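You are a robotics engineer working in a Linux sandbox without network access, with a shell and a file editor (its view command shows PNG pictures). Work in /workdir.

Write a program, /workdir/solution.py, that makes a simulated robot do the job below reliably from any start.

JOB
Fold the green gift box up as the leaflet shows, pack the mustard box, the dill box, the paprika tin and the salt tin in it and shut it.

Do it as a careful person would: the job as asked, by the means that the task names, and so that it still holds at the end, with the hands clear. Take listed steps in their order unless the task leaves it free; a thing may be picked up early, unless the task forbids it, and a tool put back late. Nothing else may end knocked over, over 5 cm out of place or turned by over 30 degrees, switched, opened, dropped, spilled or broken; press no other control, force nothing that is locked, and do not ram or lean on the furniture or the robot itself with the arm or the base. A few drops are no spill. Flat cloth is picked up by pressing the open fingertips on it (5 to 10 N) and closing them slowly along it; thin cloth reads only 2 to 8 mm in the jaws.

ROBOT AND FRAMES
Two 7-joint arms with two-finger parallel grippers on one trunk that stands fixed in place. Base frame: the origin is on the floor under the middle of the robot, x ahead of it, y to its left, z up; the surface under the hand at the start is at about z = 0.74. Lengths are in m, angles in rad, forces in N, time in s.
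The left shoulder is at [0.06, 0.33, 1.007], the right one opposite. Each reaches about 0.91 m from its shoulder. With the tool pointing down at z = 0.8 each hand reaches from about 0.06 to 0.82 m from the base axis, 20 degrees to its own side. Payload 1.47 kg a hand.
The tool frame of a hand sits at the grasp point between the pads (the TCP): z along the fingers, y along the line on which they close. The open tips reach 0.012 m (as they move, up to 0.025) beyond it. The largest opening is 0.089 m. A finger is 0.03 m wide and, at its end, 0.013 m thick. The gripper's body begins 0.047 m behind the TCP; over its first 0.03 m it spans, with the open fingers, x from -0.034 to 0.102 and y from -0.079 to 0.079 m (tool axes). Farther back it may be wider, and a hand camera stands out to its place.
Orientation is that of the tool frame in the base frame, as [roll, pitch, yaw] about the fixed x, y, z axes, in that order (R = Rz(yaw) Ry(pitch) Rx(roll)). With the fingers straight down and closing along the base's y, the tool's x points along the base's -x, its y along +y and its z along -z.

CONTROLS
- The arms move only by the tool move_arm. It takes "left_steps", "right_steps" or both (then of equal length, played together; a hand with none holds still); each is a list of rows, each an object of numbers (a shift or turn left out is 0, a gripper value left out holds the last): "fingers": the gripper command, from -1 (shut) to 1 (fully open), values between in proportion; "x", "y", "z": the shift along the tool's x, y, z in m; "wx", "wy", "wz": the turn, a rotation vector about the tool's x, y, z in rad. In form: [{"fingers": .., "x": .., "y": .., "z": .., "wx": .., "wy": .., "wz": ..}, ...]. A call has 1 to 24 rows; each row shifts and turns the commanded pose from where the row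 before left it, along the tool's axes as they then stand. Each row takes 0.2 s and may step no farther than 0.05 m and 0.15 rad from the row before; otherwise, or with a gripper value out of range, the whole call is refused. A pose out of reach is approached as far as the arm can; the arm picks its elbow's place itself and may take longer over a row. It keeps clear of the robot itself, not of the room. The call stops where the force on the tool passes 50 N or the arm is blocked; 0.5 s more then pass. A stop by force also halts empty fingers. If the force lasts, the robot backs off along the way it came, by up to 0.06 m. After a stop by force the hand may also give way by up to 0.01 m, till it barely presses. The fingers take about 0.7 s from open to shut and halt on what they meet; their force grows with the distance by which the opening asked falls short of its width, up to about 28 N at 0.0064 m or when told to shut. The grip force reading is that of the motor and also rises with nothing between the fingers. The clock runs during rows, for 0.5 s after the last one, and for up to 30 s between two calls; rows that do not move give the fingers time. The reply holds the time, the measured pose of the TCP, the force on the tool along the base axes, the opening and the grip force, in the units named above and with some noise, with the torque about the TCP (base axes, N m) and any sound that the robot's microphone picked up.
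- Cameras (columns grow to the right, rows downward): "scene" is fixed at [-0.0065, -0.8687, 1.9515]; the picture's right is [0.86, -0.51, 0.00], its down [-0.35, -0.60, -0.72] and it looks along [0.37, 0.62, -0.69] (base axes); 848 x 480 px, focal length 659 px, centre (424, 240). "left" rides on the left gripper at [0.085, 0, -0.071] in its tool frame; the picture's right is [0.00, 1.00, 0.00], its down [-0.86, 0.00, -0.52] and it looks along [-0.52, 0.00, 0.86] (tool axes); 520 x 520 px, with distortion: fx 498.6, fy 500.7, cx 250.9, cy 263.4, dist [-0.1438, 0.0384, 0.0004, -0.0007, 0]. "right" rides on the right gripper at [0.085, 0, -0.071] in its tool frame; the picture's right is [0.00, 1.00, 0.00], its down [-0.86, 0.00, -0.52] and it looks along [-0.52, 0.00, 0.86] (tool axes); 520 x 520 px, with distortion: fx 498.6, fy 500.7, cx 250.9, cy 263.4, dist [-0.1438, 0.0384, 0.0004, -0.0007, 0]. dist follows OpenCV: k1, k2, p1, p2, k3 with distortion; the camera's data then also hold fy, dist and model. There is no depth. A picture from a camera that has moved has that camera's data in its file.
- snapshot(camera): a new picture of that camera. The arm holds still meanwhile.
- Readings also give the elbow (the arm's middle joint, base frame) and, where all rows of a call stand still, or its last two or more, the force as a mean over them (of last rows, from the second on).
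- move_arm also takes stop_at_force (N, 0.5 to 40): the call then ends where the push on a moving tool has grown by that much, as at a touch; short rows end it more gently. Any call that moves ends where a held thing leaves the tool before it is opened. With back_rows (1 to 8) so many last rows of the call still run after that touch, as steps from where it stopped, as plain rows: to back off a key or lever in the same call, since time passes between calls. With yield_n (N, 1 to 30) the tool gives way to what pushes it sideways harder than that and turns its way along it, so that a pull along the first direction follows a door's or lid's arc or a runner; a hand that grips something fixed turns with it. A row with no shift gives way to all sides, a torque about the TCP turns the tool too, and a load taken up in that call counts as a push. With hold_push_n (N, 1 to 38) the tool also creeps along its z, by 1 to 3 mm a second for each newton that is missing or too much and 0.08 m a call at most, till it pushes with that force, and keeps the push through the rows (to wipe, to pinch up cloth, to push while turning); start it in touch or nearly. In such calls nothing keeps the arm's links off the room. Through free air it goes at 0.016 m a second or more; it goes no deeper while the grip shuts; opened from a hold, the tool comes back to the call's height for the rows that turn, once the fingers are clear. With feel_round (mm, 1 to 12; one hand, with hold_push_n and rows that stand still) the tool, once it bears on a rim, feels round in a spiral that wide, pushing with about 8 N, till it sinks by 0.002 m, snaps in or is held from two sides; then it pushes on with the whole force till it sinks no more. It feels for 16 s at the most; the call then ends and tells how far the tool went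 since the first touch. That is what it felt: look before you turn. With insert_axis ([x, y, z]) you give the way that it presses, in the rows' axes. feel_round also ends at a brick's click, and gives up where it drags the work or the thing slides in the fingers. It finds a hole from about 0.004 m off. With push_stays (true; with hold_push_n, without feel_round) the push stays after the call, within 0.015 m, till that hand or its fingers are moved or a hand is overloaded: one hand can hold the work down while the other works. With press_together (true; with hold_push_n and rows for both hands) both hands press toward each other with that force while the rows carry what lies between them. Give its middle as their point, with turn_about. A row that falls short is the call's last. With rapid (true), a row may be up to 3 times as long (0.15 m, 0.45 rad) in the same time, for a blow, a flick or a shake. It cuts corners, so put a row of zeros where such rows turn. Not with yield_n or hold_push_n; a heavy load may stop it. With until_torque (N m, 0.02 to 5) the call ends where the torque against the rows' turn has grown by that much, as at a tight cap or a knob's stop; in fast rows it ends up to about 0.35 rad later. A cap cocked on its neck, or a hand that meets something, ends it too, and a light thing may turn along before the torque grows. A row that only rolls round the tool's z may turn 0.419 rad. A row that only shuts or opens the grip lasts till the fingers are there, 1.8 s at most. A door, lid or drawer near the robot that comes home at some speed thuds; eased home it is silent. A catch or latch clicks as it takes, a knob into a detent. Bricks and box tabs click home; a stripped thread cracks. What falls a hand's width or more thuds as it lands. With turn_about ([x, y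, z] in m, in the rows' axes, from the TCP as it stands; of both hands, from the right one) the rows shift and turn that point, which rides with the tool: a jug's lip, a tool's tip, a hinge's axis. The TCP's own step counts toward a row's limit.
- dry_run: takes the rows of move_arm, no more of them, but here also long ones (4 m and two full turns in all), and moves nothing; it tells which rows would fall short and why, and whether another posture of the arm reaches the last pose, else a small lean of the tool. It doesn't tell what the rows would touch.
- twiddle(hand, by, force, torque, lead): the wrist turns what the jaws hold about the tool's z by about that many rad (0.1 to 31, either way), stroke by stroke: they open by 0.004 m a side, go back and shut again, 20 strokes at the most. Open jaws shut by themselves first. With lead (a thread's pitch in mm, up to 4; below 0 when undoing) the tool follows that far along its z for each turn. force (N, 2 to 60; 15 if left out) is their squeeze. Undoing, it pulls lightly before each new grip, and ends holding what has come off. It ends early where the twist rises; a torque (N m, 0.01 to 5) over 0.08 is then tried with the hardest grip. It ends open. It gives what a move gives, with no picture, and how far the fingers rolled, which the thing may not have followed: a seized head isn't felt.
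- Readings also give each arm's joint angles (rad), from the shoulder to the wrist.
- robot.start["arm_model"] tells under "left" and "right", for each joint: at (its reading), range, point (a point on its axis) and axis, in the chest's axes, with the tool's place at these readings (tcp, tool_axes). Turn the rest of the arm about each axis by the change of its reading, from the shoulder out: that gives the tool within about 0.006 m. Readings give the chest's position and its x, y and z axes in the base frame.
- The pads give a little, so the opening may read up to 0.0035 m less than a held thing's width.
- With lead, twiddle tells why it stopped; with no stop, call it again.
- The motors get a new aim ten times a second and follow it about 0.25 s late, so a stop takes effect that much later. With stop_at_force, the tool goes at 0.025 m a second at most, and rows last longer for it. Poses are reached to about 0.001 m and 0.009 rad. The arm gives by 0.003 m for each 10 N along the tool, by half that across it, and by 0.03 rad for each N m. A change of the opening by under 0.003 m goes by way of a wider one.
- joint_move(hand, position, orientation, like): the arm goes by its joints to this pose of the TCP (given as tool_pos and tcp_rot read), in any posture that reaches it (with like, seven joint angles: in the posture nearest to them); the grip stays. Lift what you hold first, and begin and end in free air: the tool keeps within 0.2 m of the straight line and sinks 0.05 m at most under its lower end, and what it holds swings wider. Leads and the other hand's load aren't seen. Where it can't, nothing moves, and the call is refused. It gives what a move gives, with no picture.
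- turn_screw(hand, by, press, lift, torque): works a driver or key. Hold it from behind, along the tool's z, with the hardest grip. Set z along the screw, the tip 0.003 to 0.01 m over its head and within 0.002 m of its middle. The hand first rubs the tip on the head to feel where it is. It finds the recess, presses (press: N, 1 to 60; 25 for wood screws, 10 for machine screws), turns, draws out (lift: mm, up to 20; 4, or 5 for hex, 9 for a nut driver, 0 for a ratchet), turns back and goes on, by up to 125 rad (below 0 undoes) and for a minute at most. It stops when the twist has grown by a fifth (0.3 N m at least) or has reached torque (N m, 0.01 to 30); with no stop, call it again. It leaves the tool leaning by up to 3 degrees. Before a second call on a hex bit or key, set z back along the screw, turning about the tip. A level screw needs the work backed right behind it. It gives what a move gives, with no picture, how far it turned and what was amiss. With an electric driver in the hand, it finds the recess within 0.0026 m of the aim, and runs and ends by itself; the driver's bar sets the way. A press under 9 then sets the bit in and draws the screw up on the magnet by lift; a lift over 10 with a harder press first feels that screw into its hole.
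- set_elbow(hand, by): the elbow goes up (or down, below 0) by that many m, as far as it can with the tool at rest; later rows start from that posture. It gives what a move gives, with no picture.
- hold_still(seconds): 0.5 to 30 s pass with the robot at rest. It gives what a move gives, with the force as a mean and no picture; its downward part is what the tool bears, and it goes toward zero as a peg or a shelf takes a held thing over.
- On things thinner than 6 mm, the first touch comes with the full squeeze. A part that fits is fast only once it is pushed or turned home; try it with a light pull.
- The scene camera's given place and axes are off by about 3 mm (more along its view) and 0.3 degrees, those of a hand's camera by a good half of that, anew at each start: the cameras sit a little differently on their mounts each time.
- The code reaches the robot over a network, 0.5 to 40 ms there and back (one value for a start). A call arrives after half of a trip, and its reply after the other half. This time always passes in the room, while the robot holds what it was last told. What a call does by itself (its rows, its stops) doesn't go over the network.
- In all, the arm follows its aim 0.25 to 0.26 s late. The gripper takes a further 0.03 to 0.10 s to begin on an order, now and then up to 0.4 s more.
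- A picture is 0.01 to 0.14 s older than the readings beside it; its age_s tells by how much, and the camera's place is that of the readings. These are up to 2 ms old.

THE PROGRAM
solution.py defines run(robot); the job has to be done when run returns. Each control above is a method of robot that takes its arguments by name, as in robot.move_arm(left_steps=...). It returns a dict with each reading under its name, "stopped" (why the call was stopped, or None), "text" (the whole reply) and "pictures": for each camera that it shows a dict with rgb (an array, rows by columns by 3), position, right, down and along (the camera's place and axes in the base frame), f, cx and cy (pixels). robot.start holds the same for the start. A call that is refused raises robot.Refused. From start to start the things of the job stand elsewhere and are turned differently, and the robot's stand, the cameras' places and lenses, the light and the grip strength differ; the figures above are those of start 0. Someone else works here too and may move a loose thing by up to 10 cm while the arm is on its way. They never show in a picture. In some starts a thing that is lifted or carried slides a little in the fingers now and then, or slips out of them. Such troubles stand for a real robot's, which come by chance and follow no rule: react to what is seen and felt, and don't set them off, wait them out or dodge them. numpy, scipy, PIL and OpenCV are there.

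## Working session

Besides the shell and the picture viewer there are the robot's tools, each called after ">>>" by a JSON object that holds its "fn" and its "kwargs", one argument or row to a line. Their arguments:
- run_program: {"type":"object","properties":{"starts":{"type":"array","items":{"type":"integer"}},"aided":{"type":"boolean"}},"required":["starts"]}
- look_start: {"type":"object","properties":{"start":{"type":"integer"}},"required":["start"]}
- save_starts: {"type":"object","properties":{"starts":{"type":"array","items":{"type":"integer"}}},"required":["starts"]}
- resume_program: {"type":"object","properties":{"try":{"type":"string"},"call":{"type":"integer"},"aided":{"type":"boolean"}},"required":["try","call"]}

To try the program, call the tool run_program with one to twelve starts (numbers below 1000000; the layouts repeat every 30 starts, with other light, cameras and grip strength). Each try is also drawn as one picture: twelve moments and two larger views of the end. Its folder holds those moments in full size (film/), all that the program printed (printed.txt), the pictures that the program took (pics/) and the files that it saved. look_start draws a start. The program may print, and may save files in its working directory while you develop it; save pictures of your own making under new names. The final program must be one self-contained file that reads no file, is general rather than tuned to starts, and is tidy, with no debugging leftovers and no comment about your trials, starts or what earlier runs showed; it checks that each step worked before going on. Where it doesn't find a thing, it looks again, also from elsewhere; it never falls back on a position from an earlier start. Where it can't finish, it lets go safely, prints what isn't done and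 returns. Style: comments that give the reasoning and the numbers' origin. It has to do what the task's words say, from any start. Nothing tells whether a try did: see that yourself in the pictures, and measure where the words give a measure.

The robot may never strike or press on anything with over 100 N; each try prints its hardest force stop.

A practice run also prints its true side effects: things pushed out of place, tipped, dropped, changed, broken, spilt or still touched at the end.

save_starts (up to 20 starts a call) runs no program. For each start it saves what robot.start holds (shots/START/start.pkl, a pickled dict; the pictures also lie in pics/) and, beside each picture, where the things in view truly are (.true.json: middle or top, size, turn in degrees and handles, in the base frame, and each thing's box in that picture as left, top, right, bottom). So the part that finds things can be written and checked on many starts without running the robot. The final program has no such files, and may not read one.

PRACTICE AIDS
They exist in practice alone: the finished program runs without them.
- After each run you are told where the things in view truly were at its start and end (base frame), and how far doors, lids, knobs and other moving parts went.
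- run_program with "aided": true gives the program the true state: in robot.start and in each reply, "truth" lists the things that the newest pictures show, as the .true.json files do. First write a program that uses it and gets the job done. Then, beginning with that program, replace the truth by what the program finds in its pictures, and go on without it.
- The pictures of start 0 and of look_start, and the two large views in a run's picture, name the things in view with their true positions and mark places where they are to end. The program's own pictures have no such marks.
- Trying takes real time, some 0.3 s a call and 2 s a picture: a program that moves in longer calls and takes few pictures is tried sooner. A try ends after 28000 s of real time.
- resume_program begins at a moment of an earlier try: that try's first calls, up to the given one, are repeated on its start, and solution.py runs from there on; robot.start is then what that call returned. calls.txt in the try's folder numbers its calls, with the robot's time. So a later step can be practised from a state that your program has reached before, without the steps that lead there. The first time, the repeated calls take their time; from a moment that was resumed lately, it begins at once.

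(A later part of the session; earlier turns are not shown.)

>>> {"fn": "run_program", "kwargs": {
  "starts": [0,1,3,16,20,25,10,6],
  "aided": true
}}

```text
start 0: the program ran to its end; ended at 806 s after 364 calls; force stops 0; side effects: none; picture: runs/036_start0/film.png
truly, at the start (base frame, m): green gift box middle [0.528, 0.245, 0.741], turned -97.0 degrees; mustard box middle [0.737, -0.185, 0.753], turned -148.0 degrees; green gift box inside top [0.532, 0.244, 0.743], turned -97.0 degrees; dill box middle [0.595, -0.175, 0.753], turned -148.0 degrees; paprika tin middle [0.631, -0.242, 0.753], turned -157.0 degrees; salt tin middle [0.7, -0.118, 0.753], turned -157.0 degrees; red napkin middle [0.566, -0.646, 0.762]; green gift box front wall middle [0.442, 0.256, 0.741], turned to 0.0 degrees (shut 90.0, open 0.0); green gift box right front ear middle [0.427, 0.137, 0.741], turned to -0.0 degrees (shut 90.0, open 0.0); green gift box right outer wall middle [0.511, 0.117, 0.741], turned to -0.0 degrees (shut 90.0, open 0.0); green gift box right wall top middle [0.507, 0.083, 0.741], turned to 0.0 degrees (shut 90.0, open 0.0); green gift box left front ear middle [0.458, 0.375, 0.741], turned to -0.0 degrees (shut 90.0, open 0.0); green gift box right inner wall middle [0.502, 0.05, 0.741], turned to 0.0 degrees (shut 90.0, open 0.0); green gift box back wall middle [0.614, 0.234, 0.741], turned to -0.0 degrees (shut 90.0, open 0.0); green gift box right back ear middle [0.597, 0.115, 0.741], turned to 0.0 degrees (shut 90.0, open 0.0); green gift box left outer wall middle [0.544, 0.373, 0.741], turned to -0.0 degrees (shut 90.0, open 0.0)
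truly, at the end (base frame, m): green gift box middle [0.486, 0.131, 0.741], turned -91.0 degrees; green gift box left wall top middle [0.487, 0.227, 0.803], turned to 82.0 degrees (shut 90.0, open 0.0); green gift box left outer wall middle [0.487, 0.23, 0.772], turned to 89.6 degrees (shut 90.0, open 0.0); green gift box left inner wall middle [0.487, 0.223, 0.773], turned to 97.3 degrees (shut 90.0, open 0.0); green gift box left lid wing middle [0.487, 0.213, 0.78], turned to 102.9 degrees (shut 90.0, open 0.0); green gift box lid middle [0.486, 0.131, 0.802], turned to 89.1 degrees (shut 90.0, open 0.0); green gift box tuck flap middle [0.432, 0.132, 0.775], turned to 90.5 degrees (shut 90.0, open 0.0); green gift box front wall middle [0.429, 0.133, 0.772], turned to 89.1 degrees (shut 90.0, open 0.0); green gift box back wall middle [0.541, 0.13, 0.772], turned to 91.3 degrees (shut 90.0, open 0.0)
truly, parts that move: green gift box front wall turns from 90 (shut) to 0 (open) degrees: 0 at the start, 0 to 152.6 on the way, 89.1 at the end; green gift box right front ear turns from 90 (shut) to 0 (open) degrees: -0 at the start, -48.4 to 151.7 on the way, 89.5 at the end; green gift box right outer wall turns from 90 (shut) to 0 (open) degrees: -0 at the start, -0 to 90.4 on the way, 89.6 at the end; green gift box right wall top turns from 90 (shut) to 0 (open) degrees: 0 at the start, 0 to 90.1 on the way, 79.7 at the end; green gift box left front ear turns from 90 (shut) to 0 (open) degrees: -0 at the start, -48.4 to 155.3 on the way, 89.5 at the end; green gift box right inner wall turns from 90 (shut) to 0 (open) degrees: 0 at the start, 0 to 110.5 on the way, 99.5 at the end; green gift box back wall turns from 90 (shut) to 0 (open) degrees: -0 at the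 start, -0 to 162.5 on the way, 91.3 at the end; green gift box right back ear turns from 90 (shut) to 0 (open) degrees: 0 at the start, -78.8 to 154.8 on the way, 89.5 at the end
The box is folded, packed and shut.

start 1: the program ran to its end; ended at 846 s after 387 calls; force stops 1, the hardest at 50 N; side effects: none; picture: runs/036_start1/film.png
truly, at the start (base frame, m): green gift box middle [0.494, 0.258, 0.741], turned -70.0 degrees; mustard box middle [0.482, -0.303, 0.753], turned 72.0 degrees; green gift box inside top [0.498, 0.26, 0.743], turned -70.0 degrees; dill box middle [0.596, -0.218, 0.753], turned 72.0 degrees; paprika tin middle [0.525, -0.191, 0.753], turned 63.0 degrees; salt tin middle [0.553, -0.33, 0.753], turned 63.0 degrees; green gift box right front ear middle [0.455, 0.116, 0.741], turned to -0.0 degrees (shut 90.0, open 0.0); green gift box front wall middle [0.413, 0.228, 0.741], turned to 0.0 degrees (shut 90.0, open 0.0); green gift box right outer wall middle [0.539, 0.137, 0.741], turned to -0.0 degrees (shut 90.0, open 0.0); green gift box right wall top middle [0.551, 0.105, 0.741], turned to 0.0 degrees (shut 90.0, open 0.0); seasoning tray middle [0.539, -0.26, 0.746], turned 69.0 degrees; green gift box right inner wall middle [0.562, 0.074, 0.741], turned to 0.0 degrees (shut 90.0, open 0.0); green gift box right back ear middle [0.616, 0.175, 0.741], turned to 0.0 degrees (shut 90.0, open 0.0); green gift box back wall middle [0.576, 0.288, 0.741], turned to -0.0 degrees (shut 90.0, open 0.0); green gift box left front ear middle [0.373, 0.341, 0.741], turned to -0.0 degrees (shut 90.0, open 0.0); green gift box left outer wall middle [0.45, 0.379, 0.741], turned to -0.0 degrees (shut 90.0, open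 0.0)
truly, at the end (base frame, m): green gift box middle [0.485, 0.135, 0.741], turned -91.0 degrees; green gift box left wall top middle [0.488, 0.23, 0.803], turned to 84.8 degrees (shut 90.0, open 0.0); green gift box left outer wall middle [0.488, 0.233, 0.772], turned to 89.6 degrees (shut 90.0, open 0.0); green gift box left inner wall middle [0.488, 0.226, 0.773], turned to 94.5 degrees (shut 90.0, open 0.0); green gift box left lid wing middle [0.488, 0.217, 0.778], turned to 103.0 degrees (shut 90.0, open 0.0); seasoning tray middle [0.539, -0.26, 0.746], turned 69.0 degrees; green gift box lid middle [0.486, 0.135, 0.8], turned to 91.2 degrees (shut 90.0, open 0.0); green gift box front wall middle [0.428, 0.136, 0.772], turned to 89.1 degrees (shut 90.0, open 0.0); green gift box tuck flap middle [0.431, 0.136, 0.771], turned to 88.4 degrees (shut 90.0, open 0.0); red napkin middle [0.566, -0.696, 0.762]; green gift box back wall middle [0.541, 0.133, 0.772], turned to 91.3 degrees (shut 90.0, open 0.0)
truly, parts that move: green gift box right front ear turns from 90 (shut) to 0 (open) degrees: -0 at the start, -33.5 to 153 on the way, 89.5 at the end; green gift box front wall turns from 90 (shut) to 0 (open) degrees: 0 at the start, 0 to 148.3 on the way, 89.1 at the end; green gift box right outer wall turns from 90 (shut) to 0 (open) degrees: -0 at the start, -0 to 90.4 on the way, 89.6 at the end; green gift box right wall top turns from 90 (shut) to 0 (open) degrees: 0 at the start, -0.1 to 98.8 on the way, 83.3 at the end; green gift box right inner wall turns from 90 (shut) to 0 (open) degrees: 0 at the start, -0.1 to 109.4 on the way, 96 at the end; green gift box right back ear turns from 90 (shut) to 0 (open) degrees: 0 at the start, -77 to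 152.6 on the way, 89.5 at the end; green gift box back wall turns from 90 (shut) to 0 (open) degrees: -0 at the start, -0 to 161.9 on the way, 91.3 at the end; green gift box left front ear turns from 90 (shut) to 0 (open) degrees: -0 at the start, -33.5 to 152.8 on the way, 89.5 at the end
The box is folded, packed and shut.

start 3: the program ran to its end; ended at 789 s after 351 calls; force stops 0; side effects: none; picture: runs/036_start3/film.png
truly, at the start (base frame, m): green gift box middle [0.586, 0.224, 0.741], turned -137.0 degrees; mustard box middle [0.718, -0.321, 0.753], turned -140.0 degrees; green gift box inside top [0.589, 0.221, 0.743], turned -137.0 degrees; dill box middle [0.577, -0.332, 0.753], turned -140.0 degrees; paprika tin middle [0.622, -0.393, 0.753], turned -149.0 degrees; salt tin middle [0.673, -0.26, 0.753], turned -149.0 degrees; green gift box right inner wall middle [0.444, 0.089, 0.741], turned to 0.0 degrees (shut 90.0, open 0.0); green gift box right wall top middle [0.468, 0.112, 0.741], turned to 0.0 degrees (shut 90.0, open 0.0); green gift box right outer wall middle [0.493, 0.136, 0.741], turned to -0.0 degrees (shut 90.0, open 0.0); green gift box right back ear middle [0.558, 0.08, 0.741], turned to 0.0 degrees (shut 90.0, open 0.0); green gift box right front ear middle [0.44, 0.204, 0.741], turned to -0.0 degrees (shut 90.0, open 0.0); green gift box right lid wing middle [0.626, 0.023, 0.741], turned to 0.0 degrees (shut 90.0, open 0.0); green gift box back wall middle [0.646, 0.161, 0.741], turned to -0.0 degrees (shut 90.0, open 0.0); green gift box front wall middle [0.527, 0.287, 0.741], turned to 0.0 degrees (shut 90.0, open 0.0); green gift box lid middle [0.705, 0.099, 0.741], turned to -0.0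 degrees (shut 90.0, open 0.0); seasoning tray middle [0.648, -0.327, 0.746], turned -143.0 degrees
truly, at the end (base frame, m): green gift box middle [0.489, 0.137, 0.741], turned -92.0 degrees; green gift box left wall top middle [0.491, 0.232, 0.803], turned to 83.8 degrees (shut 90.0, open 0.0); green gift box left outer wall middle [0.491, 0.235, 0.772], turned to 89.6 degrees (shut 90.0, open 0.0); green gift box left inner wall middle [0.491, 0.228, 0.773], turned to 95.4 degrees (shut 90.0, open 0.0); green gift box left lid wing middle [0.491, 0.219, 0.778], turned to 102.9 degrees (shut 90.0, open 0.0); green gift box lid middle [0.489, 0.137, 0.8], turned to 91.1 degrees (shut 90.0, open 0.0); green gift box front wall middle [0.432, 0.138, 0.772], turned to 89.1 degrees (shut 90.0, open 0.0); green gift box tuck flap middle [0.435, 0.138, 0.771], turned to 88.4 degrees (shut 90.0, open 0.0); seasoning tray middle [0.648, -0.327, 0.746], turned -143.0 degrees; green gift box back wall middle [0.544, 0.135, 0.772], turned to 91.3 degrees (shut 90.0, open 0.0)
truly, parts that move: green gift box right inner wall turns from 90 (shut) to 0 (open) degrees: 0 at the start, 0 to 109.7 on the way, 95.3 at the end; green gift box right wall top turns from 90 (shut) to 0 (open) degrees: 0 at the start, 0 to 95.7 on the way, 84 at the end; green gift box right outer wall turns from 90 (shut) to 0 (open) degrees: -0 at the start, -0 to 90.4 on the way, 89.6 at the end; green gift box right back ear turns from 90 (shut) to 0 (open) degrees: 0 at the start, -77.9 to 90 on the way, 89.5 at the end; green gift box right front ear turns from 90 (shut) to 0 (open) degrees: -0 at the start, -39.6 to 151.8 on the way, 89.5 at the end; green gift box right lid wing turns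 from 90 (shut) to 0 (open) degrees: 0 at the start, -0.1 to 172 on the way, 103.2 at the end; green gift box back wall turns from 90 (shut) to 0 (open) degrees: -0 at the start, -0 to 162.2 on the way, 91.3 at the end; green gift box front wall turns from 90 (shut) to 0 (open) degrees: 0 at the start, 0 to 149.7 on the way, 89.1 at the end
The box is folded, packed and shut.

start 16: the program ran to its end; ended at 772 s after 354 calls; force stops 0; side effects: none; picture: runs/036_start16/film.png
truly, at the start (base frame, m): green gift box middle [0.526, 0.138, 0.741], turned 35.0 degrees; mustard box middle [0.627, -0.094, 0.753], turned -41.0 degrees; green gift box inside top [0.524, 0.141, 0.743], turned 35.0 degrees; dill box middle [0.66, -0.232, 0.753], turned -41.0 degrees; paprika tin middle [0.713, -0.178, 0.753], turned -50.0 degrees; salt tin middle [0.574, -0.148, 0.753], turned -50.0 degrees; green gift box left back ear middle [0.379, 0.138, 0.741], turned to 0.0 degrees (shut 90.0, open 0.0); green gift box back wall middle [0.476, 0.209, 0.741], turned to -0.0 degrees (shut 90.0, open 0.0); green gift box left outer wall middle [0.421, 0.063, 0.741], turned to -0.0 degrees (shut 90.0, open 0.0); green gift box left lid wing middle [0.337, 0.216, 0.741], turned to -0.0 degrees (shut 90.0, open 0.0); green gift box lid middle [0.426, 0.279, 0.741], turned to -0.0 degrees (shut 90.0, open 0.0); green gift box left wall top middle [0.393, 0.044, 0.741], turned to -0.0 degrees (shut 90.0, open 0.0); green gift box left inner wall middle [0.366, 0.024, 0.741], turned to -0.0 degrees (shut 90.0, open 0.0); green gift box left front ear middle [0.478, -0.001, 0.741], turned to -0.0 degrees (shut 90.0, open 0.0); green gift box front wall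 middle [0.576, 0.067, 0.741], turned to 0.0 degrees (shut 90.0, open 0.0); green gift box right back ear middle [0.574, 0.277, 0.741], turned to 0.0 degrees (shut 90.0, open 0.0)
truly, at the end (base frame, m): green gift box middle [0.481, 0.138, 0.741], turned -92.0 degrees; green gift box left wall top middle [0.484, 0.233, 0.803], turned to 82.4 degrees (shut 90.0, open 0.0); green gift box left outer wall middle [0.484, 0.237, 0.772], turned to 89.6 degrees (shut 90.0, open 0.0); green gift box left inner wall middle [0.484, 0.229, 0.773], turned to 96.9 degrees (shut 90.0, open 0.0); green gift box left lid wing middle [0.484, 0.22, 0.778], turned to 103.0 degrees (shut 90.0, open 0.0); green gift box lid middle [0.481, 0.138, 0.8], turned to 91.2 degrees (shut 90.0, open 0.0); green gift box front wall middle [0.424, 0.14, 0.772], turned to 89.1 degrees (shut 90.0, open 0.0); green gift box tuck flap middle [0.427, 0.14, 0.771], turned to 88.4 degrees (shut 90.0, open 0.0); green gift box back wall middle [0.537, 0.136, 0.772], turned to 91.3 degrees (shut 90.0, open 0.0)
truly, parts that move: green gift box left back ear turns from 90 (shut) to 0 (open) degrees: 0 at the start, -78.6 to 153.6 on the way, 89.5 at the end; green gift box back wall turns from 90 (shut) to 0 (open) degrees: -0 at the start, -0 to 162.4 on the way, 91.3 at the end; green gift box left outer wall turns from 90 (shut) to 0 (open) degrees: -0 at the start, -1.7 to 90.4 on the way, 89.6 at the end; green gift box left lid wing turns from 90 (shut) to 0 (open) degrees: -0 at the start, -0 to 172 on the way, 103 at the end; green gift box lid turns from 90 (shut) to 0 (open) degrees: -0 at the start, -72.5 to 91.2 on the way, 91.2 at the end; green gift box left wall top turns from 90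 (shut) to 0 (open) degrees: -0 at the start, -0 to 99 on the way, 82.4 at the end; green gift box left inner wall turns from 90 (shut) to 0 (open) degrees: -0 at the start, -0 to 110.6 on the way, 96.9 at the end; green gift box left front ear turns from 90 (shut) to 0 (open) degrees: -0 at the start, -39.6 to 151.4 on the way, 89.5 at the end
The box is folded, packed and shut.

start 20: the program ran to its end; ended at 788 s after 355 calls; force stops 1, the hardest at 50 N; side effects: none; picture: runs/036_start20/film.png
truly, at the start (base frame, m): green gift box middle [0.603, 0.13, 0.741], turned -89.0 degrees; mustard box middle [0.643, -0.224, 0.753], turned -13.0 degrees; green gift box inside top [0.607, 0.13, 0.743], turned -89.0 degrees; dill box middle [0.738, -0.329, 0.753], turned -13.0 degrees; paprika tin middle [0.759, -0.256, 0.753], turned -22.0 degrees; salt tin middle [0.623, -0.297, 0.753], turned -22.0 degrees; green gift box front wall middle [0.516, 0.128, 0.741], turned to 0.0 degrees (shut 90.0, open 0.0); green gift box left front ear middle [0.515, 0.248, 0.741], turned to -0.0 degrees (shut 90.0, open 0.0); green gift box right front ear middle [0.519, 0.008, 0.741], turned to -0.0 degrees (shut 90.0, open 0.0); green gift box left outer wall middle [0.601, 0.259, 0.741], turned to -0.0 degrees (shut 90.0, open 0.0); green gift box right outer wall middle [0.605, 0.001, 0.741], turned to -0.0 degrees (shut 90.0, open 0.0); green gift box left wall top middle [0.6, 0.292, 0.741], turned to 0.0 degrees (shut 90.0, open 0.0); green gift box right wall top middle [0.606, -0.033, 0.741], turned to 0.0 degrees (shut 90.0, open 0.0); green gift box left inner wall middle [0.6, 0.326, 0.741], turned to 0.0 degrees (shut 90.0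, open 0.0); green gift box back wall middle [0.69, 0.131, 0.741], turned to -0.0 degrees (shut 90.0, open 0.0); green gift box right inner wall middle [0.606, -0.067, 0.741], turned to 0.0 degrees (shut 90.0, open 0.0)
truly, at the end (base frame, m): green gift box middle [0.516, 0.135, 0.741], turned -90.0 degrees; green gift box left wall top middle [0.516, 0.23, 0.803], turned to 81.4 degrees (shut 90.0, open 0.0); green gift box left front ear middle [0.483, 0.23, 0.772], turned to 89.5 degrees (shut 90.0, open 0.0); green gift box left lid wing middle [0.513, 0.217, 0.79], turned to 102.8 degrees (shut 90.0, open 0.0); green gift box left outer wall middle [0.516, 0.233, 0.772], turned to 89.6 degrees (shut 90.0, open 0.0); green gift box left inner wall middle [0.516, 0.226, 0.774], turned to 97.9 degrees (shut 90.0, open 0.0); green gift box tuck flap middle [0.463, 0.135, 0.792], turned to 97.6 degrees (shut 90.0, open 0.0); green gift box lid middle [0.517, 0.135, 0.811], turned to 79.8 degrees (shut 90.0, open 0.0); green gift box front wall middle [0.459, 0.135, 0.772], turned to 87.8 degrees (shut 90.0, open 0.0); green gift box back wall middle [0.572, 0.135, 0.772], turned to 91.3 degrees (shut 90.0, open 0.0)
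truly, parts that move: green gift box front wall turns from 90 (shut) to 0 (open) degrees: 0 at the start, 0 to 149.2 on the way, 87.8 at the end; green gift box left front ear turns from 90 (shut) to 0 (open) degrees: -0 at the start, -37.2 to 155.6 on the way, 89.5 at the end; green gift box right front ear turns from 90 (shut) to 0 (open) degrees: -0 at the start, -37.2 to 151 on the way, 89.5 at the end; green gift box left outer wall turns from 90 (shut) to 0 (open) degrees: -0 at the start, -1.7 to 90.4 on the way, 89.6 at the end; green gift box right outer wall turns from 90 (shut) to 0 (open) degrees: -0 at the start, -0 to 90.4 on the way, 89.6 at the end; green gift box left wall top turns from 90 (shut) to 0 (open) degrees: 0 at the start, 0 to 99.1 on the way, 81.4 at the end; green gift box right wall top turns from 90 (shut) to 0 (open) degrees: 0 at the start, -0.1 to 99.3 on the way, 83.3 at the end; green gift box left inner wall turns from 90 (shut) to 0 (open) degrees: 0 at the start, -0.1 to 110.6 on the way, 97.9 at the end
The box is folded, packed and shut.

start 25: the program ran to its end; ended at 668 s after 319 calls; force stops 1, the hardest at 50 N; side effects: none; picture: runs/036_start25/film.png
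truly, at the start (base frame, m): green gift box middle [0.598, 0.339, 0.741], turned -68.0 degrees; mustard box middle [0.612, -0.032, 0.753], turned -9.0 degrees; green gift box inside top [0.601, 0.341, 0.743], turned -68.0 degrees; dill box middle [0.713, -0.132, 0.753], turned -9.0 degrees; paprika tin middle [0.729, -0.057, 0.753], turned -18.0 degrees; salt tin middle [0.596, -0.107, 0.753], turned -18.0 degrees; seasoning tray middle [0.662, -0.082, 0.746], turned -12.0 degrees; green gift box front wall middle [0.518, 0.306, 0.741], turned to 0.0 degrees (shut 90.0, open 0.0); green gift box left front ear middle [0.473, 0.417, 0.741], turned to -0.0 degrees (shut 90.0, open 0.0); green gift box right front ear middle [0.564, 0.196, 0.741], turned to -0.0 degrees (shut 90.0, open 0.0); green gift box left outer wall middle [0.549, 0.458, 0.741], turned to -0.0 degrees (shut 90.0, open 0.0); green gift box left wall top middle [0.536, 0.49, 0.741], turned to 0.0 degrees (shut 90.0, open 0.0); green gift box right outer wall middle [0.647, 0.22, 0.741], turned to -0.0 degrees (shut 90.0, open 0.0); green gift box left inner wall middle [0.523, 0.521, 0.741], turned to 0.0 degrees (shut 90.0, open 0.0); green gift box right wall top middle [0.66, 0.188, 0.741], turned to 0.0 degrees (shut 90.0, open 0.0)
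truly, at the end (base frame, m): green gift box middle [0.577, 0.162, 0.741], turned -90.0 degrees; mustard box middle [0.625, -0.06, 0.753], turned -10.0 degrees; green gift box inside top [0.581, 0.162, 0.743], turned -90.0 degrees; dill box middle [0.713, -0.132, 0.753], turned -9.0 degrees; paprika tin middle [0.729, -0.057, 0.753], turned -18.0 degrees; salt tin middle [0.596, -0.107, 0.753], turned -18.0 degrees; green gift box left wall top middle [0.577, 0.258, 0.803], turned to 80.0 degrees (shut 90.0, open 0.0); green gift box left outer wall middle [0.577, 0.261, 0.772], turned to 89.6 degrees (shut 90.0, open 0.0); green gift box left inner wall middle [0.577, 0.254, 0.774], turned to 99.3 degrees (shut 90.0, open 0.0); green gift box left lid wing middle [0.676, 0.272, 0.843], turned to 0.2 degrees (shut 90.0, open 0.0); green gift box left back ear middle [0.611, 0.258, 0.772], turned to 89.5 degrees (shut 90.0, open 0.0); green gift box front wall middle [0.521, 0.162, 0.772], turned to 89.9 degrees (shut 90.0, open 0.0); red napkin middle [0.666, -0.646, 0.762]; green gift box lid middle [0.676, 0.163, 0.842], turned to -39.0 degrees (shut 90.0, open 0.0)
truly, parts that move: green gift box front wall turns from 90 (shut) to 0 (open) degrees: 0 at the start, 0 to 146 on the way, 89.9 at the end; green gift box left front ear turns from 90 (shut) to 0 (open) degrees: -0 at the start, -26.5 to 153.5 on the way, 89.5 at the end; green gift box right front ear turns from 90 (shut) to 0 (open) degrees: -0 at the start, -43.3 to 154.2 on the way, 89.5 at the end; green gift box left outer wall turns from 90 (shut) to 0 (open) degrees: -0 at the start, -1.7 to 90.4 on the way, 89.6 at the end; green gift box left wall top turns from 90 (shut) to 0 (open) degrees: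 0 at the start, -0.1 to 98 on the way, 80 at the end; green gift box right outer wall turns from 90 (shut) to 0 (open) degrees: -0 at the start, -0 to 90.5 on the way, 89.6 at the end; green gift box left inner wall turns from 90 (shut) to 0 (open) degrees: 0 at the start, 0 to 110.3 on the way, 99.3 at the end; green gift box right wall top turns from 90 (shut) to 0 (open) degrees: 0 at the start, 0 to 96.7 on the way, 80.1 at the end
Stopped, as the mustard box cannot be got at. Not done: pack the mustard box, pack the dill box, pack the paprika tin, pack the salt tin, bend the lid's wings and tuck flap, shut the lid.

start 10: the program ran to its end; ended at 830 s after 376 calls; force stops 0; side effects: none; picture: runs/036_start10/film.png
truly, at the start (base frame, m): green gift box middle [0.6, 0.21, 0.741], turned -94.0 degrees; mustard box middle [0.617, -0.122, 0.753], turned 25.0 degrees; green gift box inside top [0.604, 0.209, 0.743], turned -94.0 degrees; dill box middle [0.757, -0.146, 0.753], turned 25.0 degrees; paprika tin middle [0.728, -0.076, 0.753], turned 16.0 degrees; salt tin middle [0.646, -0.192, 0.753], turned 16.0 degrees; green gift box front wall middle [0.514, 0.216, 0.741], turned to 0.0 degrees (shut 90.0, open 0.0); green gift box right front ear middle [0.506, 0.096, 0.741], turned to -0.0 degrees (shut 90.0, open 0.0); green gift box left front ear middle [0.523, 0.335, 0.741], turned to -0.0 degrees (shut 90.0, open 0.0); green gift box right outer wall middle [0.591, 0.081, 0.741], turned to -0.0 degrees (shut 90.0, open 0.0); green gift box right wall top middle [0.588, 0.047, 0.741], turned to 0.0 degrees (shut 90.0, open 0.0); green gift box right inner wall middle [0.586, 0.014, 0.741], turned to 0.0 degrees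 (shut 90.0, open 0.0); green gift box left outer wall middle [0.609, 0.338, 0.741], turned to -0.0 degrees (shut 90.0, open 0.0); seasoning tray middle [0.687, -0.134, 0.746], turned 22.0 degrees; green gift box back wall middle [0.687, 0.203, 0.741], turned to -0.0 degrees (shut 90.0, open 0.0); green gift box left wall top middle [0.612, 0.372, 0.741], turned to 0.0 degrees (shut 90.0, open 0.0)
truly, at the end (base frame, m): green gift box middle [0.564, 0.119, 0.741], turned -91.0 degrees; green gift box left wall top middle [0.566, 0.214, 0.803], turned to 82.3 degrees (shut 90.0, open 0.0); green gift box left outer wall middle [0.566, 0.217, 0.772], turned to 89.6 degrees (shut 90.0, open 0.0); green gift box left inner wall middle [0.566, 0.21, 0.773], turned to 97.0 degrees (shut 90.0, open 0.0); green gift box left lid wing middle [0.566, 0.201, 0.778], turned to 102.9 degrees (shut 90.0, open 0.0); green gift box front wall middle [0.507, 0.12, 0.772], turned to 89.1 degrees (shut 90.0, open 0.0); green gift box tuck flap middle [0.51, 0.12, 0.771], turned to 88.4 degrees (shut 90.0, open 0.0); green gift box lid middle [0.564, 0.119, 0.8], turned to 91.2 degrees (shut 90.0, open 0.0); red napkin middle [0.666, -0.647, 0.762]
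truly, parts that move: green gift box front wall turns from 90 (shut) to 0 (open) degrees: 0 at the start, 0 to 150.4 on the way, 89.1 at the end; green gift box right front ear turns from 90 (shut) to 0 (open) degrees: -0 at the start, -42.6 to 151.5 on the way, 89.5 at the end; green gift box left front ear turns from 90 (shut) to 0 (open) degrees: -0 at the start, -42.6 to 152.4 on the way, 89.5 at the end; green gift box right outer wall turns from 90 (shut) to 0 (open) degrees: -0 at the start, -0 to 90.4 on the way, 89.6 at the end; green gift box right wall top turns from 90 (shut) to 0 (open) degrees: 0 at the start, 0 to 99.3 on the way, 83.4 at the end; green gift box right inner wall turns from 90 (shut) to 0 (open) degrees: 0 at the start, 0 to 109.8 on the way, 95.9 at the end; green gift box left outer wall turns from 90 (shut) to 0 (open) degrees: -0 at the start, -1.7 to 90.4 on the way, 89.6 at the end; green gift box back wall turns from 90 (shut) to 0 (open) degrees: -0 at the start, -0 to 162.5 on the way, 91.3 at the end
The box is folded, packed and shut.

start 6: the program ran to its end; ended at 857 s after 397 calls; force stops 0; side effects: none; picture: runs/036_start6/film.png
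truly, at the start (base frame, m): green gift box middle [0.594, 0.296, 0.741], turned -31.0 degrees; mustard box middle [0.689, -0.214, 0.753], turned -64.0 degrees; green gift box inside top [0.596, 0.299, 0.743], turned -31.0 degrees; dill box middle [0.665, -0.354, 0.753], turned -64.0 degrees; paprika tin middle [0.735, -0.325, 0.753], turned -73.0 degrees; salt tin middle [0.619, -0.243, 0.753], turned -73.0 degrees; green gift box left front ear middle [0.447, 0.285, 0.741], turned to -0.0 degrees (shut 90.0, open 0.0); green gift box front wall middle [0.549, 0.222, 0.741], turned to 0.0 degrees (shut 90.0, open 0.0); green gift box left outer wall middle [0.484, 0.363, 0.741], turned to -0.0 degrees (shut 90.0, open 0.0); green gift box left wall top middle [0.455, 0.38, 0.741], turned to -0.0 degrees (shut 90.0, open 0.0); green gift box left inner wall middle [0.426, 0.398, 0.741], turned to -0.0 degrees (shut 90.0, open 0.0); green gift box right front ear middle [0.652, 0.16, 0.741], turned to -0.0 degrees (shut 90.0, open 0.0); green gift box left back ear middle [0.536, 0.431, 0.741], turned to 0.0 degrees (shut 90.0, open 0.0); green gift box right outer wall middle [0.704, 0.229, 0.741], turned to -0.0 degrees (shut 90.0, open 0.0); green gift box back wall middle [0.639, 0.37, 0.741], turned to -0.0 degrees (shut 90.0, open 0.0); red napkin middle [0.616, -0.646, 0.762]
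truly, at the end (base frame, m): green gift box middle [0.527, 0.151, 0.741], turned -89.0 degrees; green gift box left wall top middle [0.526, 0.247, 0.803], turned to 82.1 degrees (shut 90.0, open 0.0); green gift box left front ear middle [0.493, 0.246, 0.772], turned to 89.5 degrees (shut 90.0, open 0.0); green gift box left outer wall middle [0.526, 0.25, 0.772], turned to 89.6 degrees (shut 90.0, open 0.0); green gift box left inner wall middle [0.526, 0.243, 0.773], turned to 97.2 degrees (shut 90.0, open 0.0); green gift box left lid wing middle [0.526, 0.233, 0.778], turned to 103.1 degrees (shut 90.0, open 0.0); green gift box lid middle [0.527, 0.151, 0.8], turned to 91.1 degrees (shut 90.0, open 0.0); green gift box front wall middle [0.469, 0.151, 0.772], turned to 86.9 degrees (shut 90.0, open 0.0); green gift box tuck flap middle [0.473, 0.151, 0.771], turned to 88.4 degrees (shut 90.0, open 0.0); red napkin middle [0.616, -0.646, 0.762]; green gift box back wall middle [0.583, 0.152, 0.772], turned to 91.3 degrees (shut 90.0, open 0.0); seasoning tray middle [0.677, -0.284, 0.746], turned -67.0 degrees
truly, parts that move: green gift box left front ear turns from 90 (shut) to 0 (open) degrees: -0 at the start, -33.8 to 153 on the way, 89.5 at the end; green gift box front wall turns from 90 (shut) to 0 (open) degrees: 0 at the start, 0 to 148.3 on the way, 86.9 at the end; green gift box left outer wall turns from 90 (shut) to 0 (open) degrees: -0 at the start, -1.7 to 90.4 on the way, 89.6 at the end; green gift box left wall top turns from 90 (shut) to 0 (open) degrees: -0 at the start, -0 to 98.9 on the way, 82.1 at the end; green gift box left inner wall turns from 90 (shut) to 0 (open) degrees: -0 at the start, -0 to 109.1 on the way, 97.2 at the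 end; green gift box right front ear turns from 90 (shut) to 0 (open) degrees: -0 at the start, -33.8 to 153.8 on the way, 89.5 at the end; green gift box left back ear turns from 90 (shut) to 0 (open) degrees: 0 at the start, -77.7 to 151.7 on the way, 89.5 at the end; green gift box right outer wall turns from 90 (shut) to 0 (open) degrees: -0 at the start, -0 to 90.4 on the way, 89.6 at the end
The box is folded, packed and shut.
```

```bash
cd /workdir; cp -r src dev/src_036; awk '/^STEP bend/{p=1} p' runs/036_start20/log.txt | grep -v travel | cut -c1-150; echo; awk '/^STEP pack/{p=1} p' runs/036_start25/log.txt | head -24 | cut -c1-150
```

```text
STEP bend the lid's wings and tuck flap call 289 cpu54
292 snap right picture_<reach 
293 t647 move<reach:1649 r 64,121,135 F 0,0,0 o60 H0 box 1,1,0,0 
294 t648 move<grip:1650 r 60,120,133 F 0,0,0 o3 H1 box 2,1,0,0 l=-41
295 t651 move<act:1651 r 61,56,156 F 0,0,-1 o3 H0 box 2,-1,0,0 m@-38,3,12/0 d@56,0,12/0 p@26,0,25/42 s@-30,1,30/0 l=-0
298 t658 move<reach:1653 l -128,98,129 F -1,0,0 o38 H0 box 2,-1,0,0 
299 t664 move<fold_wing:1653 l -62,52,128 F -1,-1,0 o12 H-0 box 1,-1,0,0 llw=162
300 t664 move<fold_wing:1653 l -62,55,128 F 0,-1,0 o6 H-1 box 2,-1,0,0 llw=172
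301 t666 move<grip:1654 r 61,57,157 F 1,0,0 o38 H0 box 1,0,0,0 l=-1
302 t667 move<withdraw:1655 r 147,57,198 F 0,0,0 o38 H-0 box 2,0,0,0 
304 t669 move<reach:1656 r 127,98,129 F -1,1,0 o38 H0 box 2,0,0,0 
305 t674 move<fold_wing:1656 r 63,53,128 F 1,1,0 o12 H0 box 1,-1,0,0 m@-39,0,12/0 p@23,-3,23/34 s@-31,-2,30/0 rlw=162
306 t675 move<fold_wing:1656 r 63,54,128 F 1,0,0 o7 H-1 box 1,-2,0,0 d@57,-3,12/0 rlw=172
307 t677 move<leave_lid:1657 l -62,39,128 F 0,1,0 o89 H0 box 0,-2,-1,0 llw=104
308 t678 move<withdraw:1657 l -168,39,156 F 0,0,0 o89 H0 box 0,-2,-1,0 
311 t686 move<reach:1659 l -16,85,215 F 0,0,0 o0 H1 box 0,-2,-1,0 
312 t689 move<act:1660 l -14,31,171 F 0,0,5 o0 H-0 box 1,-3,0,0 p@22,-6,23/33 tf=105
313 t693 wait<act:1661 l -14,30,170 F -1,0,4 o0 H0 box 1,-3,0,0 
314 t695 move<act:1662 l -16,49,207 F 0,1,0 o0 H0 box 0,-1,-1,0 tf=60
315 t696 move<withdraw:1664 l -15,48,298 F -1,1,0 o0 H0 box 0,-1,-1,0 
317 t702 move<act:1667 r 62,13,112 F 0,2,1 o7 H-0 box 0,-1,-1,0 l=38
318 t706 wait<act:1668 r 63,13,112 F 0,1,1 o7 H-0 box 0,-1,-1,0 
319 t708 move<act:1669 r 63,40,126 F 1,-2,0 o7 H0 box 0,0,-1,0 l=11
320 t709 move<leave_lid:1671 r 63,24,123 F 0,0,-1 o89 H0 box -1,0,-1,0 p@19,-5,22/30 l=7 rlw=104
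321 t710 move<withdraw:1671 r 169,19,150 F 0,1,0 o89 H-0 box -1,0,-1,0 
324 snap right picture_<look_at 
SURVEY 521,136,-90 box 2,0,0,0 llw=107(103) rlw=104(104) tf=60(60) l=7(7) cpu1.3
STEP shut the lid call 324 cpu57
326 snap right picture_<reach 
327 t722 move<reach:1715 r -6,81,40 F 0,-1,0 o0 H0 box 2,0,0,0 
328 t723 move<act:1716 r -6,72,40 F 1,0,-1 o0 H-1 box 2,-1,0,0 d@59,-7,12/0
330 t728 move<reach:1717 l -1,36,197 F 0,0,0 o44 H0 box 2,-1,0,0 
331 t733 move<act:1721 l 0,-28,81 F 0,1,4 o47 H0 box 2,-1,0,0 bw=91 l=65 tf=109
332 t734 move<act:1721 l 0,-31,77 F -1,-3,5 o46 H0 box 2,-1,0,0 l=73 tf=100
333 t736 move<act:1722 l 0,-48,73 F -1,1,6 o89 H1 box 2,-3,0,0 l=79 tf=98
334 t737 touch<act:1723 l 0,-45,71 F 0,0,2 o89 H-0 box 2,-3,0,0 
335 t738 move<withdraw:1725 l 0,-46,149 F 0,0,-1 o88 H0 box 2,-3,0,0 
336 t739 move<act:1726 r 25,96,75 F 0,0,0 o0 H-0 box 2,-3,0,0 
339 snap left picture_<look_at 
SURVEY 520,134,-89 box 0,-2,-1,0 l=99(79) tf=89(98) llw=103(103) rlw=103(?) cpu1.7
VISION-ERR None {'lid': 78.8}
342 snap right picture_<reach 
343 t760 move<reach:1715 r -6,79,39 F 1,0,0 o0 H-0 box 0,0,0,0 
344 t762 move<act:1716 r -7,72,40 F 0,0,-1 o0 H-0 box 0,-1,0,0 m@-40,-1,12/0 p@18,-6,21/27 s@-32,-3,30/0
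346 t766 move<reach:1717 l 1,-45,77 F 0,0,0 o43 H0 box 0,-1,0,0 
347 t769 move<act:1721 l 0,-31,71 F 0,-3,3 o43 H0 box -1,1,0,0 m@-41,2,12/0 p@16,-3,21/27 s@-33,0,30/0 rlw=107
348 t770 move<act:1722 l 0,-48,72 F -1,1,4 o89 H-0 box -1,-2,0,0 m@-41,-2,12/0 p@16,-6,21/27 s@-33,-3,30/0
349 t772 touch<act:1723 l 0,-45,70 F 0,0,1 o89 H-0 box -1,-2,0,0 rlw=108
350 t773 move<withdraw:1725 l 0,-47,149 F 0,1,0 o89 H-1 box -1,-2,0,0 
351 t774 move<act:1726 r 25,93,75 F 0,0,0 o0 H0 box -1,-2,0,0 
354 snap left picture_<look_at 
SURVEY 515,136,-89 box 1,1,-1,0 l=92(80) tf=90(98) llw=103(103) rlw=103(?) cpu1.5
END cpu61

STEP pack the mustard box call 295 cpu55
296 t629 move<travel:1549 l -282,-126,287 F 0,0,0 o89 H23 box 0,-2,0,0 
297 t633 move<travel:1549 r 227,-57,74 F -1,-1,0 o60 H0 box 54,-12,4,0 
298 snap right picture_<take 
FAILED the mustard box cannot be got at
299 t635 move<grip:0 r 226,-59,81 F 0,0,0 o84 H-1 box 54,-12,4,0 
300 t636 move<withdraw:0 r 214,-87,177 F -1,0,0 o84 H1 box 54,-12,4,0 
301 t638 move<travel:0 r 45,8,396 F 0,-1,0 o89 H-0 box 54,-12,4,0 
302 snap right picture_<look_at 
SURVEY 584,148,-70 box -1,1,0,0 l=-52(-39) cpu0.5
PLACE 578,160,-90 cpu2.3
303 t644 move<travel:1782 r -1,-56,93 F -1,0,0 o45 H-0 box -1,1,0,0 
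304 snap right picture_<reach 
305 t646 move<reach:1782 r 1,-57,32 F -1,0,0 o45 H0 box -1,1,0,0 
306 t648 move<grip:1783 r 0,-57,30 F -1,0,1 o3 H1 box 0,0,0,0 fw=89
307 t650 move<slide_box:1784 r -34,-55,30 F -1,1,1 o3 H1 box -17,-2,-20,0 
308 t651 move<grip:1786 r -1,-57,31 F 0,0,0 o45 H0 box -2,-1,0,0 
309 t652 move<withdraw:1787 r -1,-57,100 F 1,0,0 o45 H-0 box -2,-1,0,0 
310 t655 move<travel:1788 r 17,52,398 F -1,1,-1 o89 H-0 box -2,-1,0,0 
311 snap right picture_<look_at 
SURVEY 581,163,-90 box 1,-4,0,0 l=-47(-39) cpu0.7
FAILED the mustard box cannot be got at
312 t656 move<travel:0 r 18,48,405 F 1,-1,0 o89 H0 box 1,-4,0,0 
313 snap right picture_<look_at 
```

```bash
cd /workdir; for s in 0 1 3 16 10 6; do echo "== $s"; awk '/^STEP shut/{p=1} p' runs/036_start$s/log.txt | grep -E "touch|withdraw|SURVEY|act:" | cut -c1-130 | tail -6; done; ls runs/036_start20/pics | tail -4;  ls runs/036_start25/pics | tail -14
```

```text
== 0
355 t785 move<act:1721 l 0,-31,75 F -1,-2,3 o44 H-0 box 0,0,0,0 
356 t787 move<act:1722 l 1,-47,72 F 0,0,3 o89 H0 box 1,0,0,0 l=80 tf=98
357 t788 touch<act:1723 l 0,-48,62 F 0,0,3 o89 H-0 box 1,0,0,0 l=89 tf=91
358 t790 move<withdraw:1725 l -1,-48,141 F 0,0,0 o89 H0 box 1,0,0,0 
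359 t791 move<act:1726 r 24,96,76 F 0,1,0 o0 H0 box 1,0,0,0 
SURVEY 487,131,-91 box 0,-1,0,0 l=96(89) tf=89(90) llw=103(103) rlw=103(?) cpu1.8
== 1
378 t826 move<act:1721 l 0,-32,75 F -1,-2,5 o45 H-0 box 1,-1,0,0 l=75 tf=101
379 t828 move<act:1722 l 0,-48,71 F 0,2,3 o89 H1 box 1,-3,0,0 l=80 tf=98
380 t829 touch<act:1723 l 0,-49,61 F 0,0,4 o89 H0 box 1,-3,0,0 l=91 tf=88
381 t830 move<withdraw:1725 l 0,-51,138 F 0,0,0 o89 H-0 box 1,-3,0,0 
382 t831 move<act:1726 r 26,95,75 F 0,0,0 o0 H-0 box 1,-3,0,0 
SURVEY 484,136,-91 box 1,1,0,0 l=91(91) tf=89(88) llw=103(103) rlw=103(?) cpu1.4
== 3
343 t770 move<act:1721 l 1,-31,75 F -2,-2,4 o45 H-0 box 0,-1,0,0 l=75 tf=101
344 t771 move<act:1722 l 1,-48,71 F 0,1,3 o89 H-2 box 0,-2,0,0 l=81 tf=97
345 t773 touch<act:1723 l 1,-49,61 F 0,2,3 o89 H-1 box 0,-2,0,0 l=91 tf=88
346 t774 move<withdraw:1725 l 0,-50,138 F -1,1,-1 o89 H-0 box 0,-2,0,0 
347 t775 move<act:1726 r 25,95,75 F -1,0,0 o0 H0 box 0,-2,0,0 
SURVEY 490,137,-92 box 0,-1,0,0 l=90(91) tf=89(88) llw=103(103) rlw=103(?) cpu1.7
== 16
345 t752 move<act:1721 l 1,-32,75 F -1,-2,4 o44 H-0 box 1,0,0,0 
346 t754 move<act:1722 l 0,-49,71 F -1,1,3 o89 H0 box 1,-3,0,0 m@-34,-1,12/0 d@35,0,12/0 l=81 tf=98
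347 t756 touch<act:1723 l 0,-49,61 F 1,0,4 o89 H-0 box 1,-3,0,0 l=91 tf=88
348 t757 move<withdraw:1725 l 0,-51,140 F 0,-1,0 o89 H0 box 1,-3,0,0 
349 t758 move<act:1726 r 25,95,75 F 0,0,0 o0 H-1 box 1,-3,0,0 
SURVEY 483,138,-92 box 0,-2,0,0 l=91(91) tf=89(88) llw=103(103) rlw=103(?) cpu1.8
== 10
368 t813 move<act:1721 l 30,-31,75 F -1,-2,5 o45 H-0 box 0,0,0,0 l=75 tf=101
369 t815 move<act:1722 l 30,-48,70 F -1,0,3 o89 H-0 box 0,-1,0,0 l=81 tf=98
370 t816 touch<act:1723 l 30,-49,61 F -1,-1,4 o89 H0 box 0,-1,0,0 l=91 tf=88
371 t817 move<withdraw:1725 l 29,-51,138 F 0,0,-1 o89 H0 box 0,-1,0,0 
372 t818 move<act:1726 r 56,96,76 F 0,1,0 o0 H-0 box 0,-1,0,0 
SURVEY 565,117,-92 box -2,-1,1,0 l=92(91) tf=89(88) llw=103(103) rlw=103(?) cpu1.4
== 6
388 t836 move<act:1721 l -1,-31,76 F -2,-3,6 o45 H1 box -1,-1,0,0 
389 t838 move<act:1722 l 0,-49,70 F 0,0,2 o89 H0 box 0,-1,0,0 l=83 tf=95
390 t839 touch<act:1723 l 0,-50,61 F 0,0,3 o89 H-1 box 0,-1,0,0 l=91 tf=88
391 t841 move<withdraw:1725 l 2,-50,139 F 1,0,0 o89 H0 box 0,-1,0,0 
392 t842 move<act:1726 r 25,94,74 F 1,-1,-1 o0 H-0 box 0,-1,0,0 
SURVEY 528,150,-88 box -1,-1,-1,0 l=90(91) tf=89(88) llw=103(103) rlw=103(?) cpu1.6
390_right.json
390_right.png
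402_left.json
402_left.png
344_right.json
344_right.png
348_right.json
348_right.png
350_right.json
350_right.png
357_right.json
357_right.png
359_right.json
359_right.png
361_right.json
361_right.png
363_right.json
363_right.png
```

```bash
cd /workdir; awk '/^STEP pack the mus/{p=1} /^STEP bend/{p=0} p' runs/036_start20/log.txt | grep -v "travel" | cut -c1-140; ls runs/036_start20/pics | tr '\n' ' ' | sed 's/[0-9]*_[a-z]*.json//g'
```

```text
STEP pack the mustard box call 228 cpu45
231 snap right picture_<take 
232 t515 move<take:1549 r 367,118,42 F 0,0,0 o60 H-0 box 6,1,0,0 
233 t519 touch<take:1549 r 367,118,11 F 0,0,0 o60 H0 box 6,1,0,0 
234 t521 move<grip:1549 r 367,118,9 F -1,-1,1 o43 H0 box 6,1,0,0 
235 t522 move<act:1554 r 368,117,83 F 1,0,0 o43 H-0 box 6,1,0,0 m@366,112,87/0
238 snap right picture_<act 
239 t532 move<put_down:1560 r -33,2,20 F 0,-1,0 o42 H-1 box 6,1,0,0 m@-32,7,24/12
240 t534 touch<put_down:1560 r -33,1,12 F 0,0,0 o42 H0 box 6,1,0,0 m@-32,7,16/12
241 t535 move<grip:1560 r -33,1,13 F -1,0,0 o51 H-1 box 6,1,0,0 m@-33,6,12/0
242 t536 move<put_down:1560 r -33,2,98 F 0,0,0 o51 H0 box 6,1,0,0 
244 snap right picture_<look_at 
SURVEY 520,133,-89 box 1,2,0,0 l=-43(-39) cpu0.7
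STEP pack the dill box call 244 cpu47
246 snap right picture_<take 
247 t548 move<take:1549 r 467,214,42 F -1,-1,0 o60 H1 box 1,2,0,0 
248 t551 touch<take:1549 r 467,213,12 F 1,0,0 o60 H0 box 1,2,0,0 
249 t552 move<grip:1549 r 467,213,9 F 0,0,0 o41 H0 box 1,2,0,0 
250 t554 move<act:1554 r 468,213,82 F 0,-1,-1 o41 H-1 box 1,2,0,0 d@467,210,87/0
253 snap right picture_<act 
254 t563 move<put_down:1560 r 34,2,21 F -1,-1,0 o33 H1 box 1,2,0,0 d@39,4,12/0
255 t564 touch<put_down:1560 r 34,2,21 F 1,0,0 o0 H0 box 1,2,0,0 d@55,4,12/0
256 t565 move<grip:1560 r 33,2,22 F -1,0,-1 o51 H-0 box 1,2,0,0 
257 t567 move<put_down:1560 r 34,1,107 F -1,0,-1 o51 H-0 box 1,2,0,0 
259 snap right picture_<look_at 
SURVEY 521,133,-89 box 1,1,0,0 l=-43(-39) cpu0.7
STEP pack the paprika tin call 259 cpu49
261 snap right picture_<take 
262 t579 move<take:1549 r 393,235,43 F 0,0,0 o64 H-0 box 1,1,0,0 
263 t582 touch<take:1549 r 393,236,12 F 0,0,0 o64 H0 box 1,1,0,0 
264 t584 move<grip:1549 r 393,236,9 F 0,0,0 o46 H0 box 1,1,0,0 
265 t585 move<act:1554 r 393,235,84 F 0,0,-1 o46 H0 box 1,1,0,0 p@394,233,88/0
268 snap right picture_<act 
269 t593 move<put_down:1560 r 33,2,38 F 0,0,0 o45 H0 box 1,1,0,0 p@32,5,34/0
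270 t595 touch<put_down:1560 r 33,2,34 F 1,2,0 o45 H0 box 1,1,0,0 p@33,5,30/0
271 t596 move<grip:1560 r 33,2,35 F -1,0,-1 o54 H0 box 1,1,0,0 p@26,5,26/46
272 t597 move<put_down:1560 r 33,2,120 F 0,0,0 o54 H0 box 1,1,0,0 
274 snap right picture_<look_at 
SURVEY 520,131,-89 box -1,2,0,0 l=-42(-39) cpu0.7
STEP pack the salt tin call 274 cpu52
276 snap right picture_<take 
277 t609 move<take:1549 r 428,97,42 F 1,0,0 o64 H-0 box -1,2,0,0 
278 t613 touch<take:1549 r 428,97,12 F 0,0,1 o64 H-0 box -1,2,0,0 
279 t615 move<grip:1549 r 428,97,9 F 0,0,0 o45 H-0 box -1,2,0,0 
280 t616 move<act:1554 r 428,96,83 F -1,0,0 o45 H0 box -1,2,0,0 s@430,95,87/0
283 snap right picture_<act 
284 t626 move<put_down:1560 r -33,2,38 F -1,-1,-1 o45 H-0 box -1,2,0,0 s@-33,4,42/0
285 t629 touch<put_down:1560 r -33,2,26 F 0,0,0 o45 H0 box -1,2,0,0 s@-33,4,30/0
286 t630 move<grip:1560 r -33,2,27 F 0,0,1 o54 H0 box -1,2,0,0 
287 t631 move<put_down:1560 r -33,1,112 F 0,1,0 o54 H1 box -1,2,0,0 
289 snap right picture_<look_at 
SURVEY 521,133,-89 box 1,1,0,0 l=-42(-39) cpu0.6
 000_left.png  000_right.png  000_scene.png  001_left.png  002_right.png  003_scene.png  012_left.png  014_left.png  019_right.png  021_right.png  024_right.png  028_left.png  063_right.png  067_left.png  076_left.png  080_right.png  101_left.png  104_left.png  123_left.png  126_left.png  133_left.png  137_right.png  161_left.png  166_left.png  189_right.png  205_right.png  223_right.png  228_right.png  245_left.png  268_left.png  272_right.png  279_right.png  286_right.png  288_right.png  295_right.png  302_right.png  304_right.png  311_right.png  318_right.png  320_right.png  327_right.png  334_right.png  337_right.png  371_right.png  373_right.png  387_left.png  390_right.png  402_left.png 
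```

```bash
cd /workdir; sed -n 1,60p dev/kp.py; awk '/^STEP roll the left/{p=1} /^STEP pack/{p=0} p' runs/036_start25/log.txt | tail -5 | cut -c1-150
```

```text
# kept pictures of a run, with the truth
import sys,os,glob,json,pickle,time,cv2,numpy as np
np.set_printoptions(precision=1,suppress=True,linewidth=170)
S={}
for f in sorted(glob.glob('/workdir/src/[a-f]_*.py')): exec(compile(open(f).read(),f,'exec'),S)
globals().update(S)
NAMES = {'front wall': 'front', 'back wall': 'back', 'lid': 'lid', 'tuck flap': 'tuck'}
for s_, n_ in ((-1, 'left'), (1, 'right')):
    for a_, b_ in (('front ear', 'front ear'), ('back ear', 'back ear'), ('lid wing', 'wing'), ('outer wall', 'outer'), ('wall top', 'strip'), ('inner wall', 'inner')):
        NAMES[n_ + ' ' + a_] = (b_, s_)
SHORT = {v: ''.join(w[0] for w in k.split()) for k, v in NAMES.items()}
def load(run):
    K=pickle.load(open(f'/workdir/runs/{run}/kept.pkl','rb'))
    F=sorted((f for f in glob.glob(f'/workdir/runs/{run}/pics/*.png') if not os.path.basename(f).startswith('000')),key=lambda f:int(os.path.basename(f).split('_')[0]))
    if len(F)!=len(K): print('count differs',run,len(F),len(K)); F=F[len(F)-len(K):] if len(F)>len(K) else F
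    for k,f in zip(K,F): k['file']=f; k['run']=run
    return K
def data_of(k):
    d=json.load(open(k['file'][:-3]+'json')); d['rgb']=cv2.imread(k['file'])[...,::-1].copy(); return d
def pic(k): return Picture(data_of(k),k['balls'],k['state']['shifts'][k['camera']])
def believed(k): return Box(*k['state']['box'])
def truth(k):
    b=k['truth']['green gift box']; B=believed(k)
    return Box(1000*b['centre'][0],1000*b['centre'][1],B.yaw+wrap(b['yaw']-B.yaw),{**B.folds,**{NAMES[n]:t['now'] for n,t in k['truth'].items() if n in NAMES and 'now' in t}})
def err(B,T): return np.r_[T.from_base(B.origin)[:2],wrap(B.yaw-T.yaw)]
def overlay(k,boxes=(),colour=False,label=''):
    P=pic(k); im=np.clip(P.rgb[...,::-1]*1.3,0,255).astype(np.uint8).copy()
    if colour: im=np.dstack([(card_colour(P)*200).astype(np.uint8)]*3)
    im[P.seen==0]=im[P.seen==0]//2+np.uint8([40,0,40])
    for B,c in zip(boxes,((0,0,255),(0,255,255))):
        for f in card_faces(B,P.place): cv2.polylines(im,[np.round(16*P.pixels(f)).astype(np.int32)],True,c,1,cv2.LINE_AA,4)
    cv2.putText(im,'%s %d %s'%(k['run'][4:],k['n'],label),(4,16),0,0.5,(0,255,255)); return im
def sheet(ims,cols,out='/workdir/dev/m.png',sc=1):
    ims=[cv2.resize(i,None,fx=sc,fy=sc,interpolation=cv2.INTER_AREA) for i in ims]
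    while len(ims)%cols: ims.append(np.zeros_like(ims[0]))
    cv2.imwrite(out,np.vstack([np.hstack(ims[i:i+cols]) for i in range(0,len(ims),cols)]))
292 t622 move<grip:1440 l -98,-21,28 F -1,0,0 o50 H22 box -3,-1,0,0 
293 t623 move<withdraw:1441 l -93,-23,88 F 0,0,0 o50 H21 box -3,-1,0,0 
294 t625 move<travel:0 l -54,15,381 F 0,0,0 o89 H22 box -3,-1,0,0 
295 snap left picture_<look_at 
SURVEY 581,204,-74 box 0,-2,0,0 low=88(?) liw=98(99) l=-47(-39) cpu0.9
```

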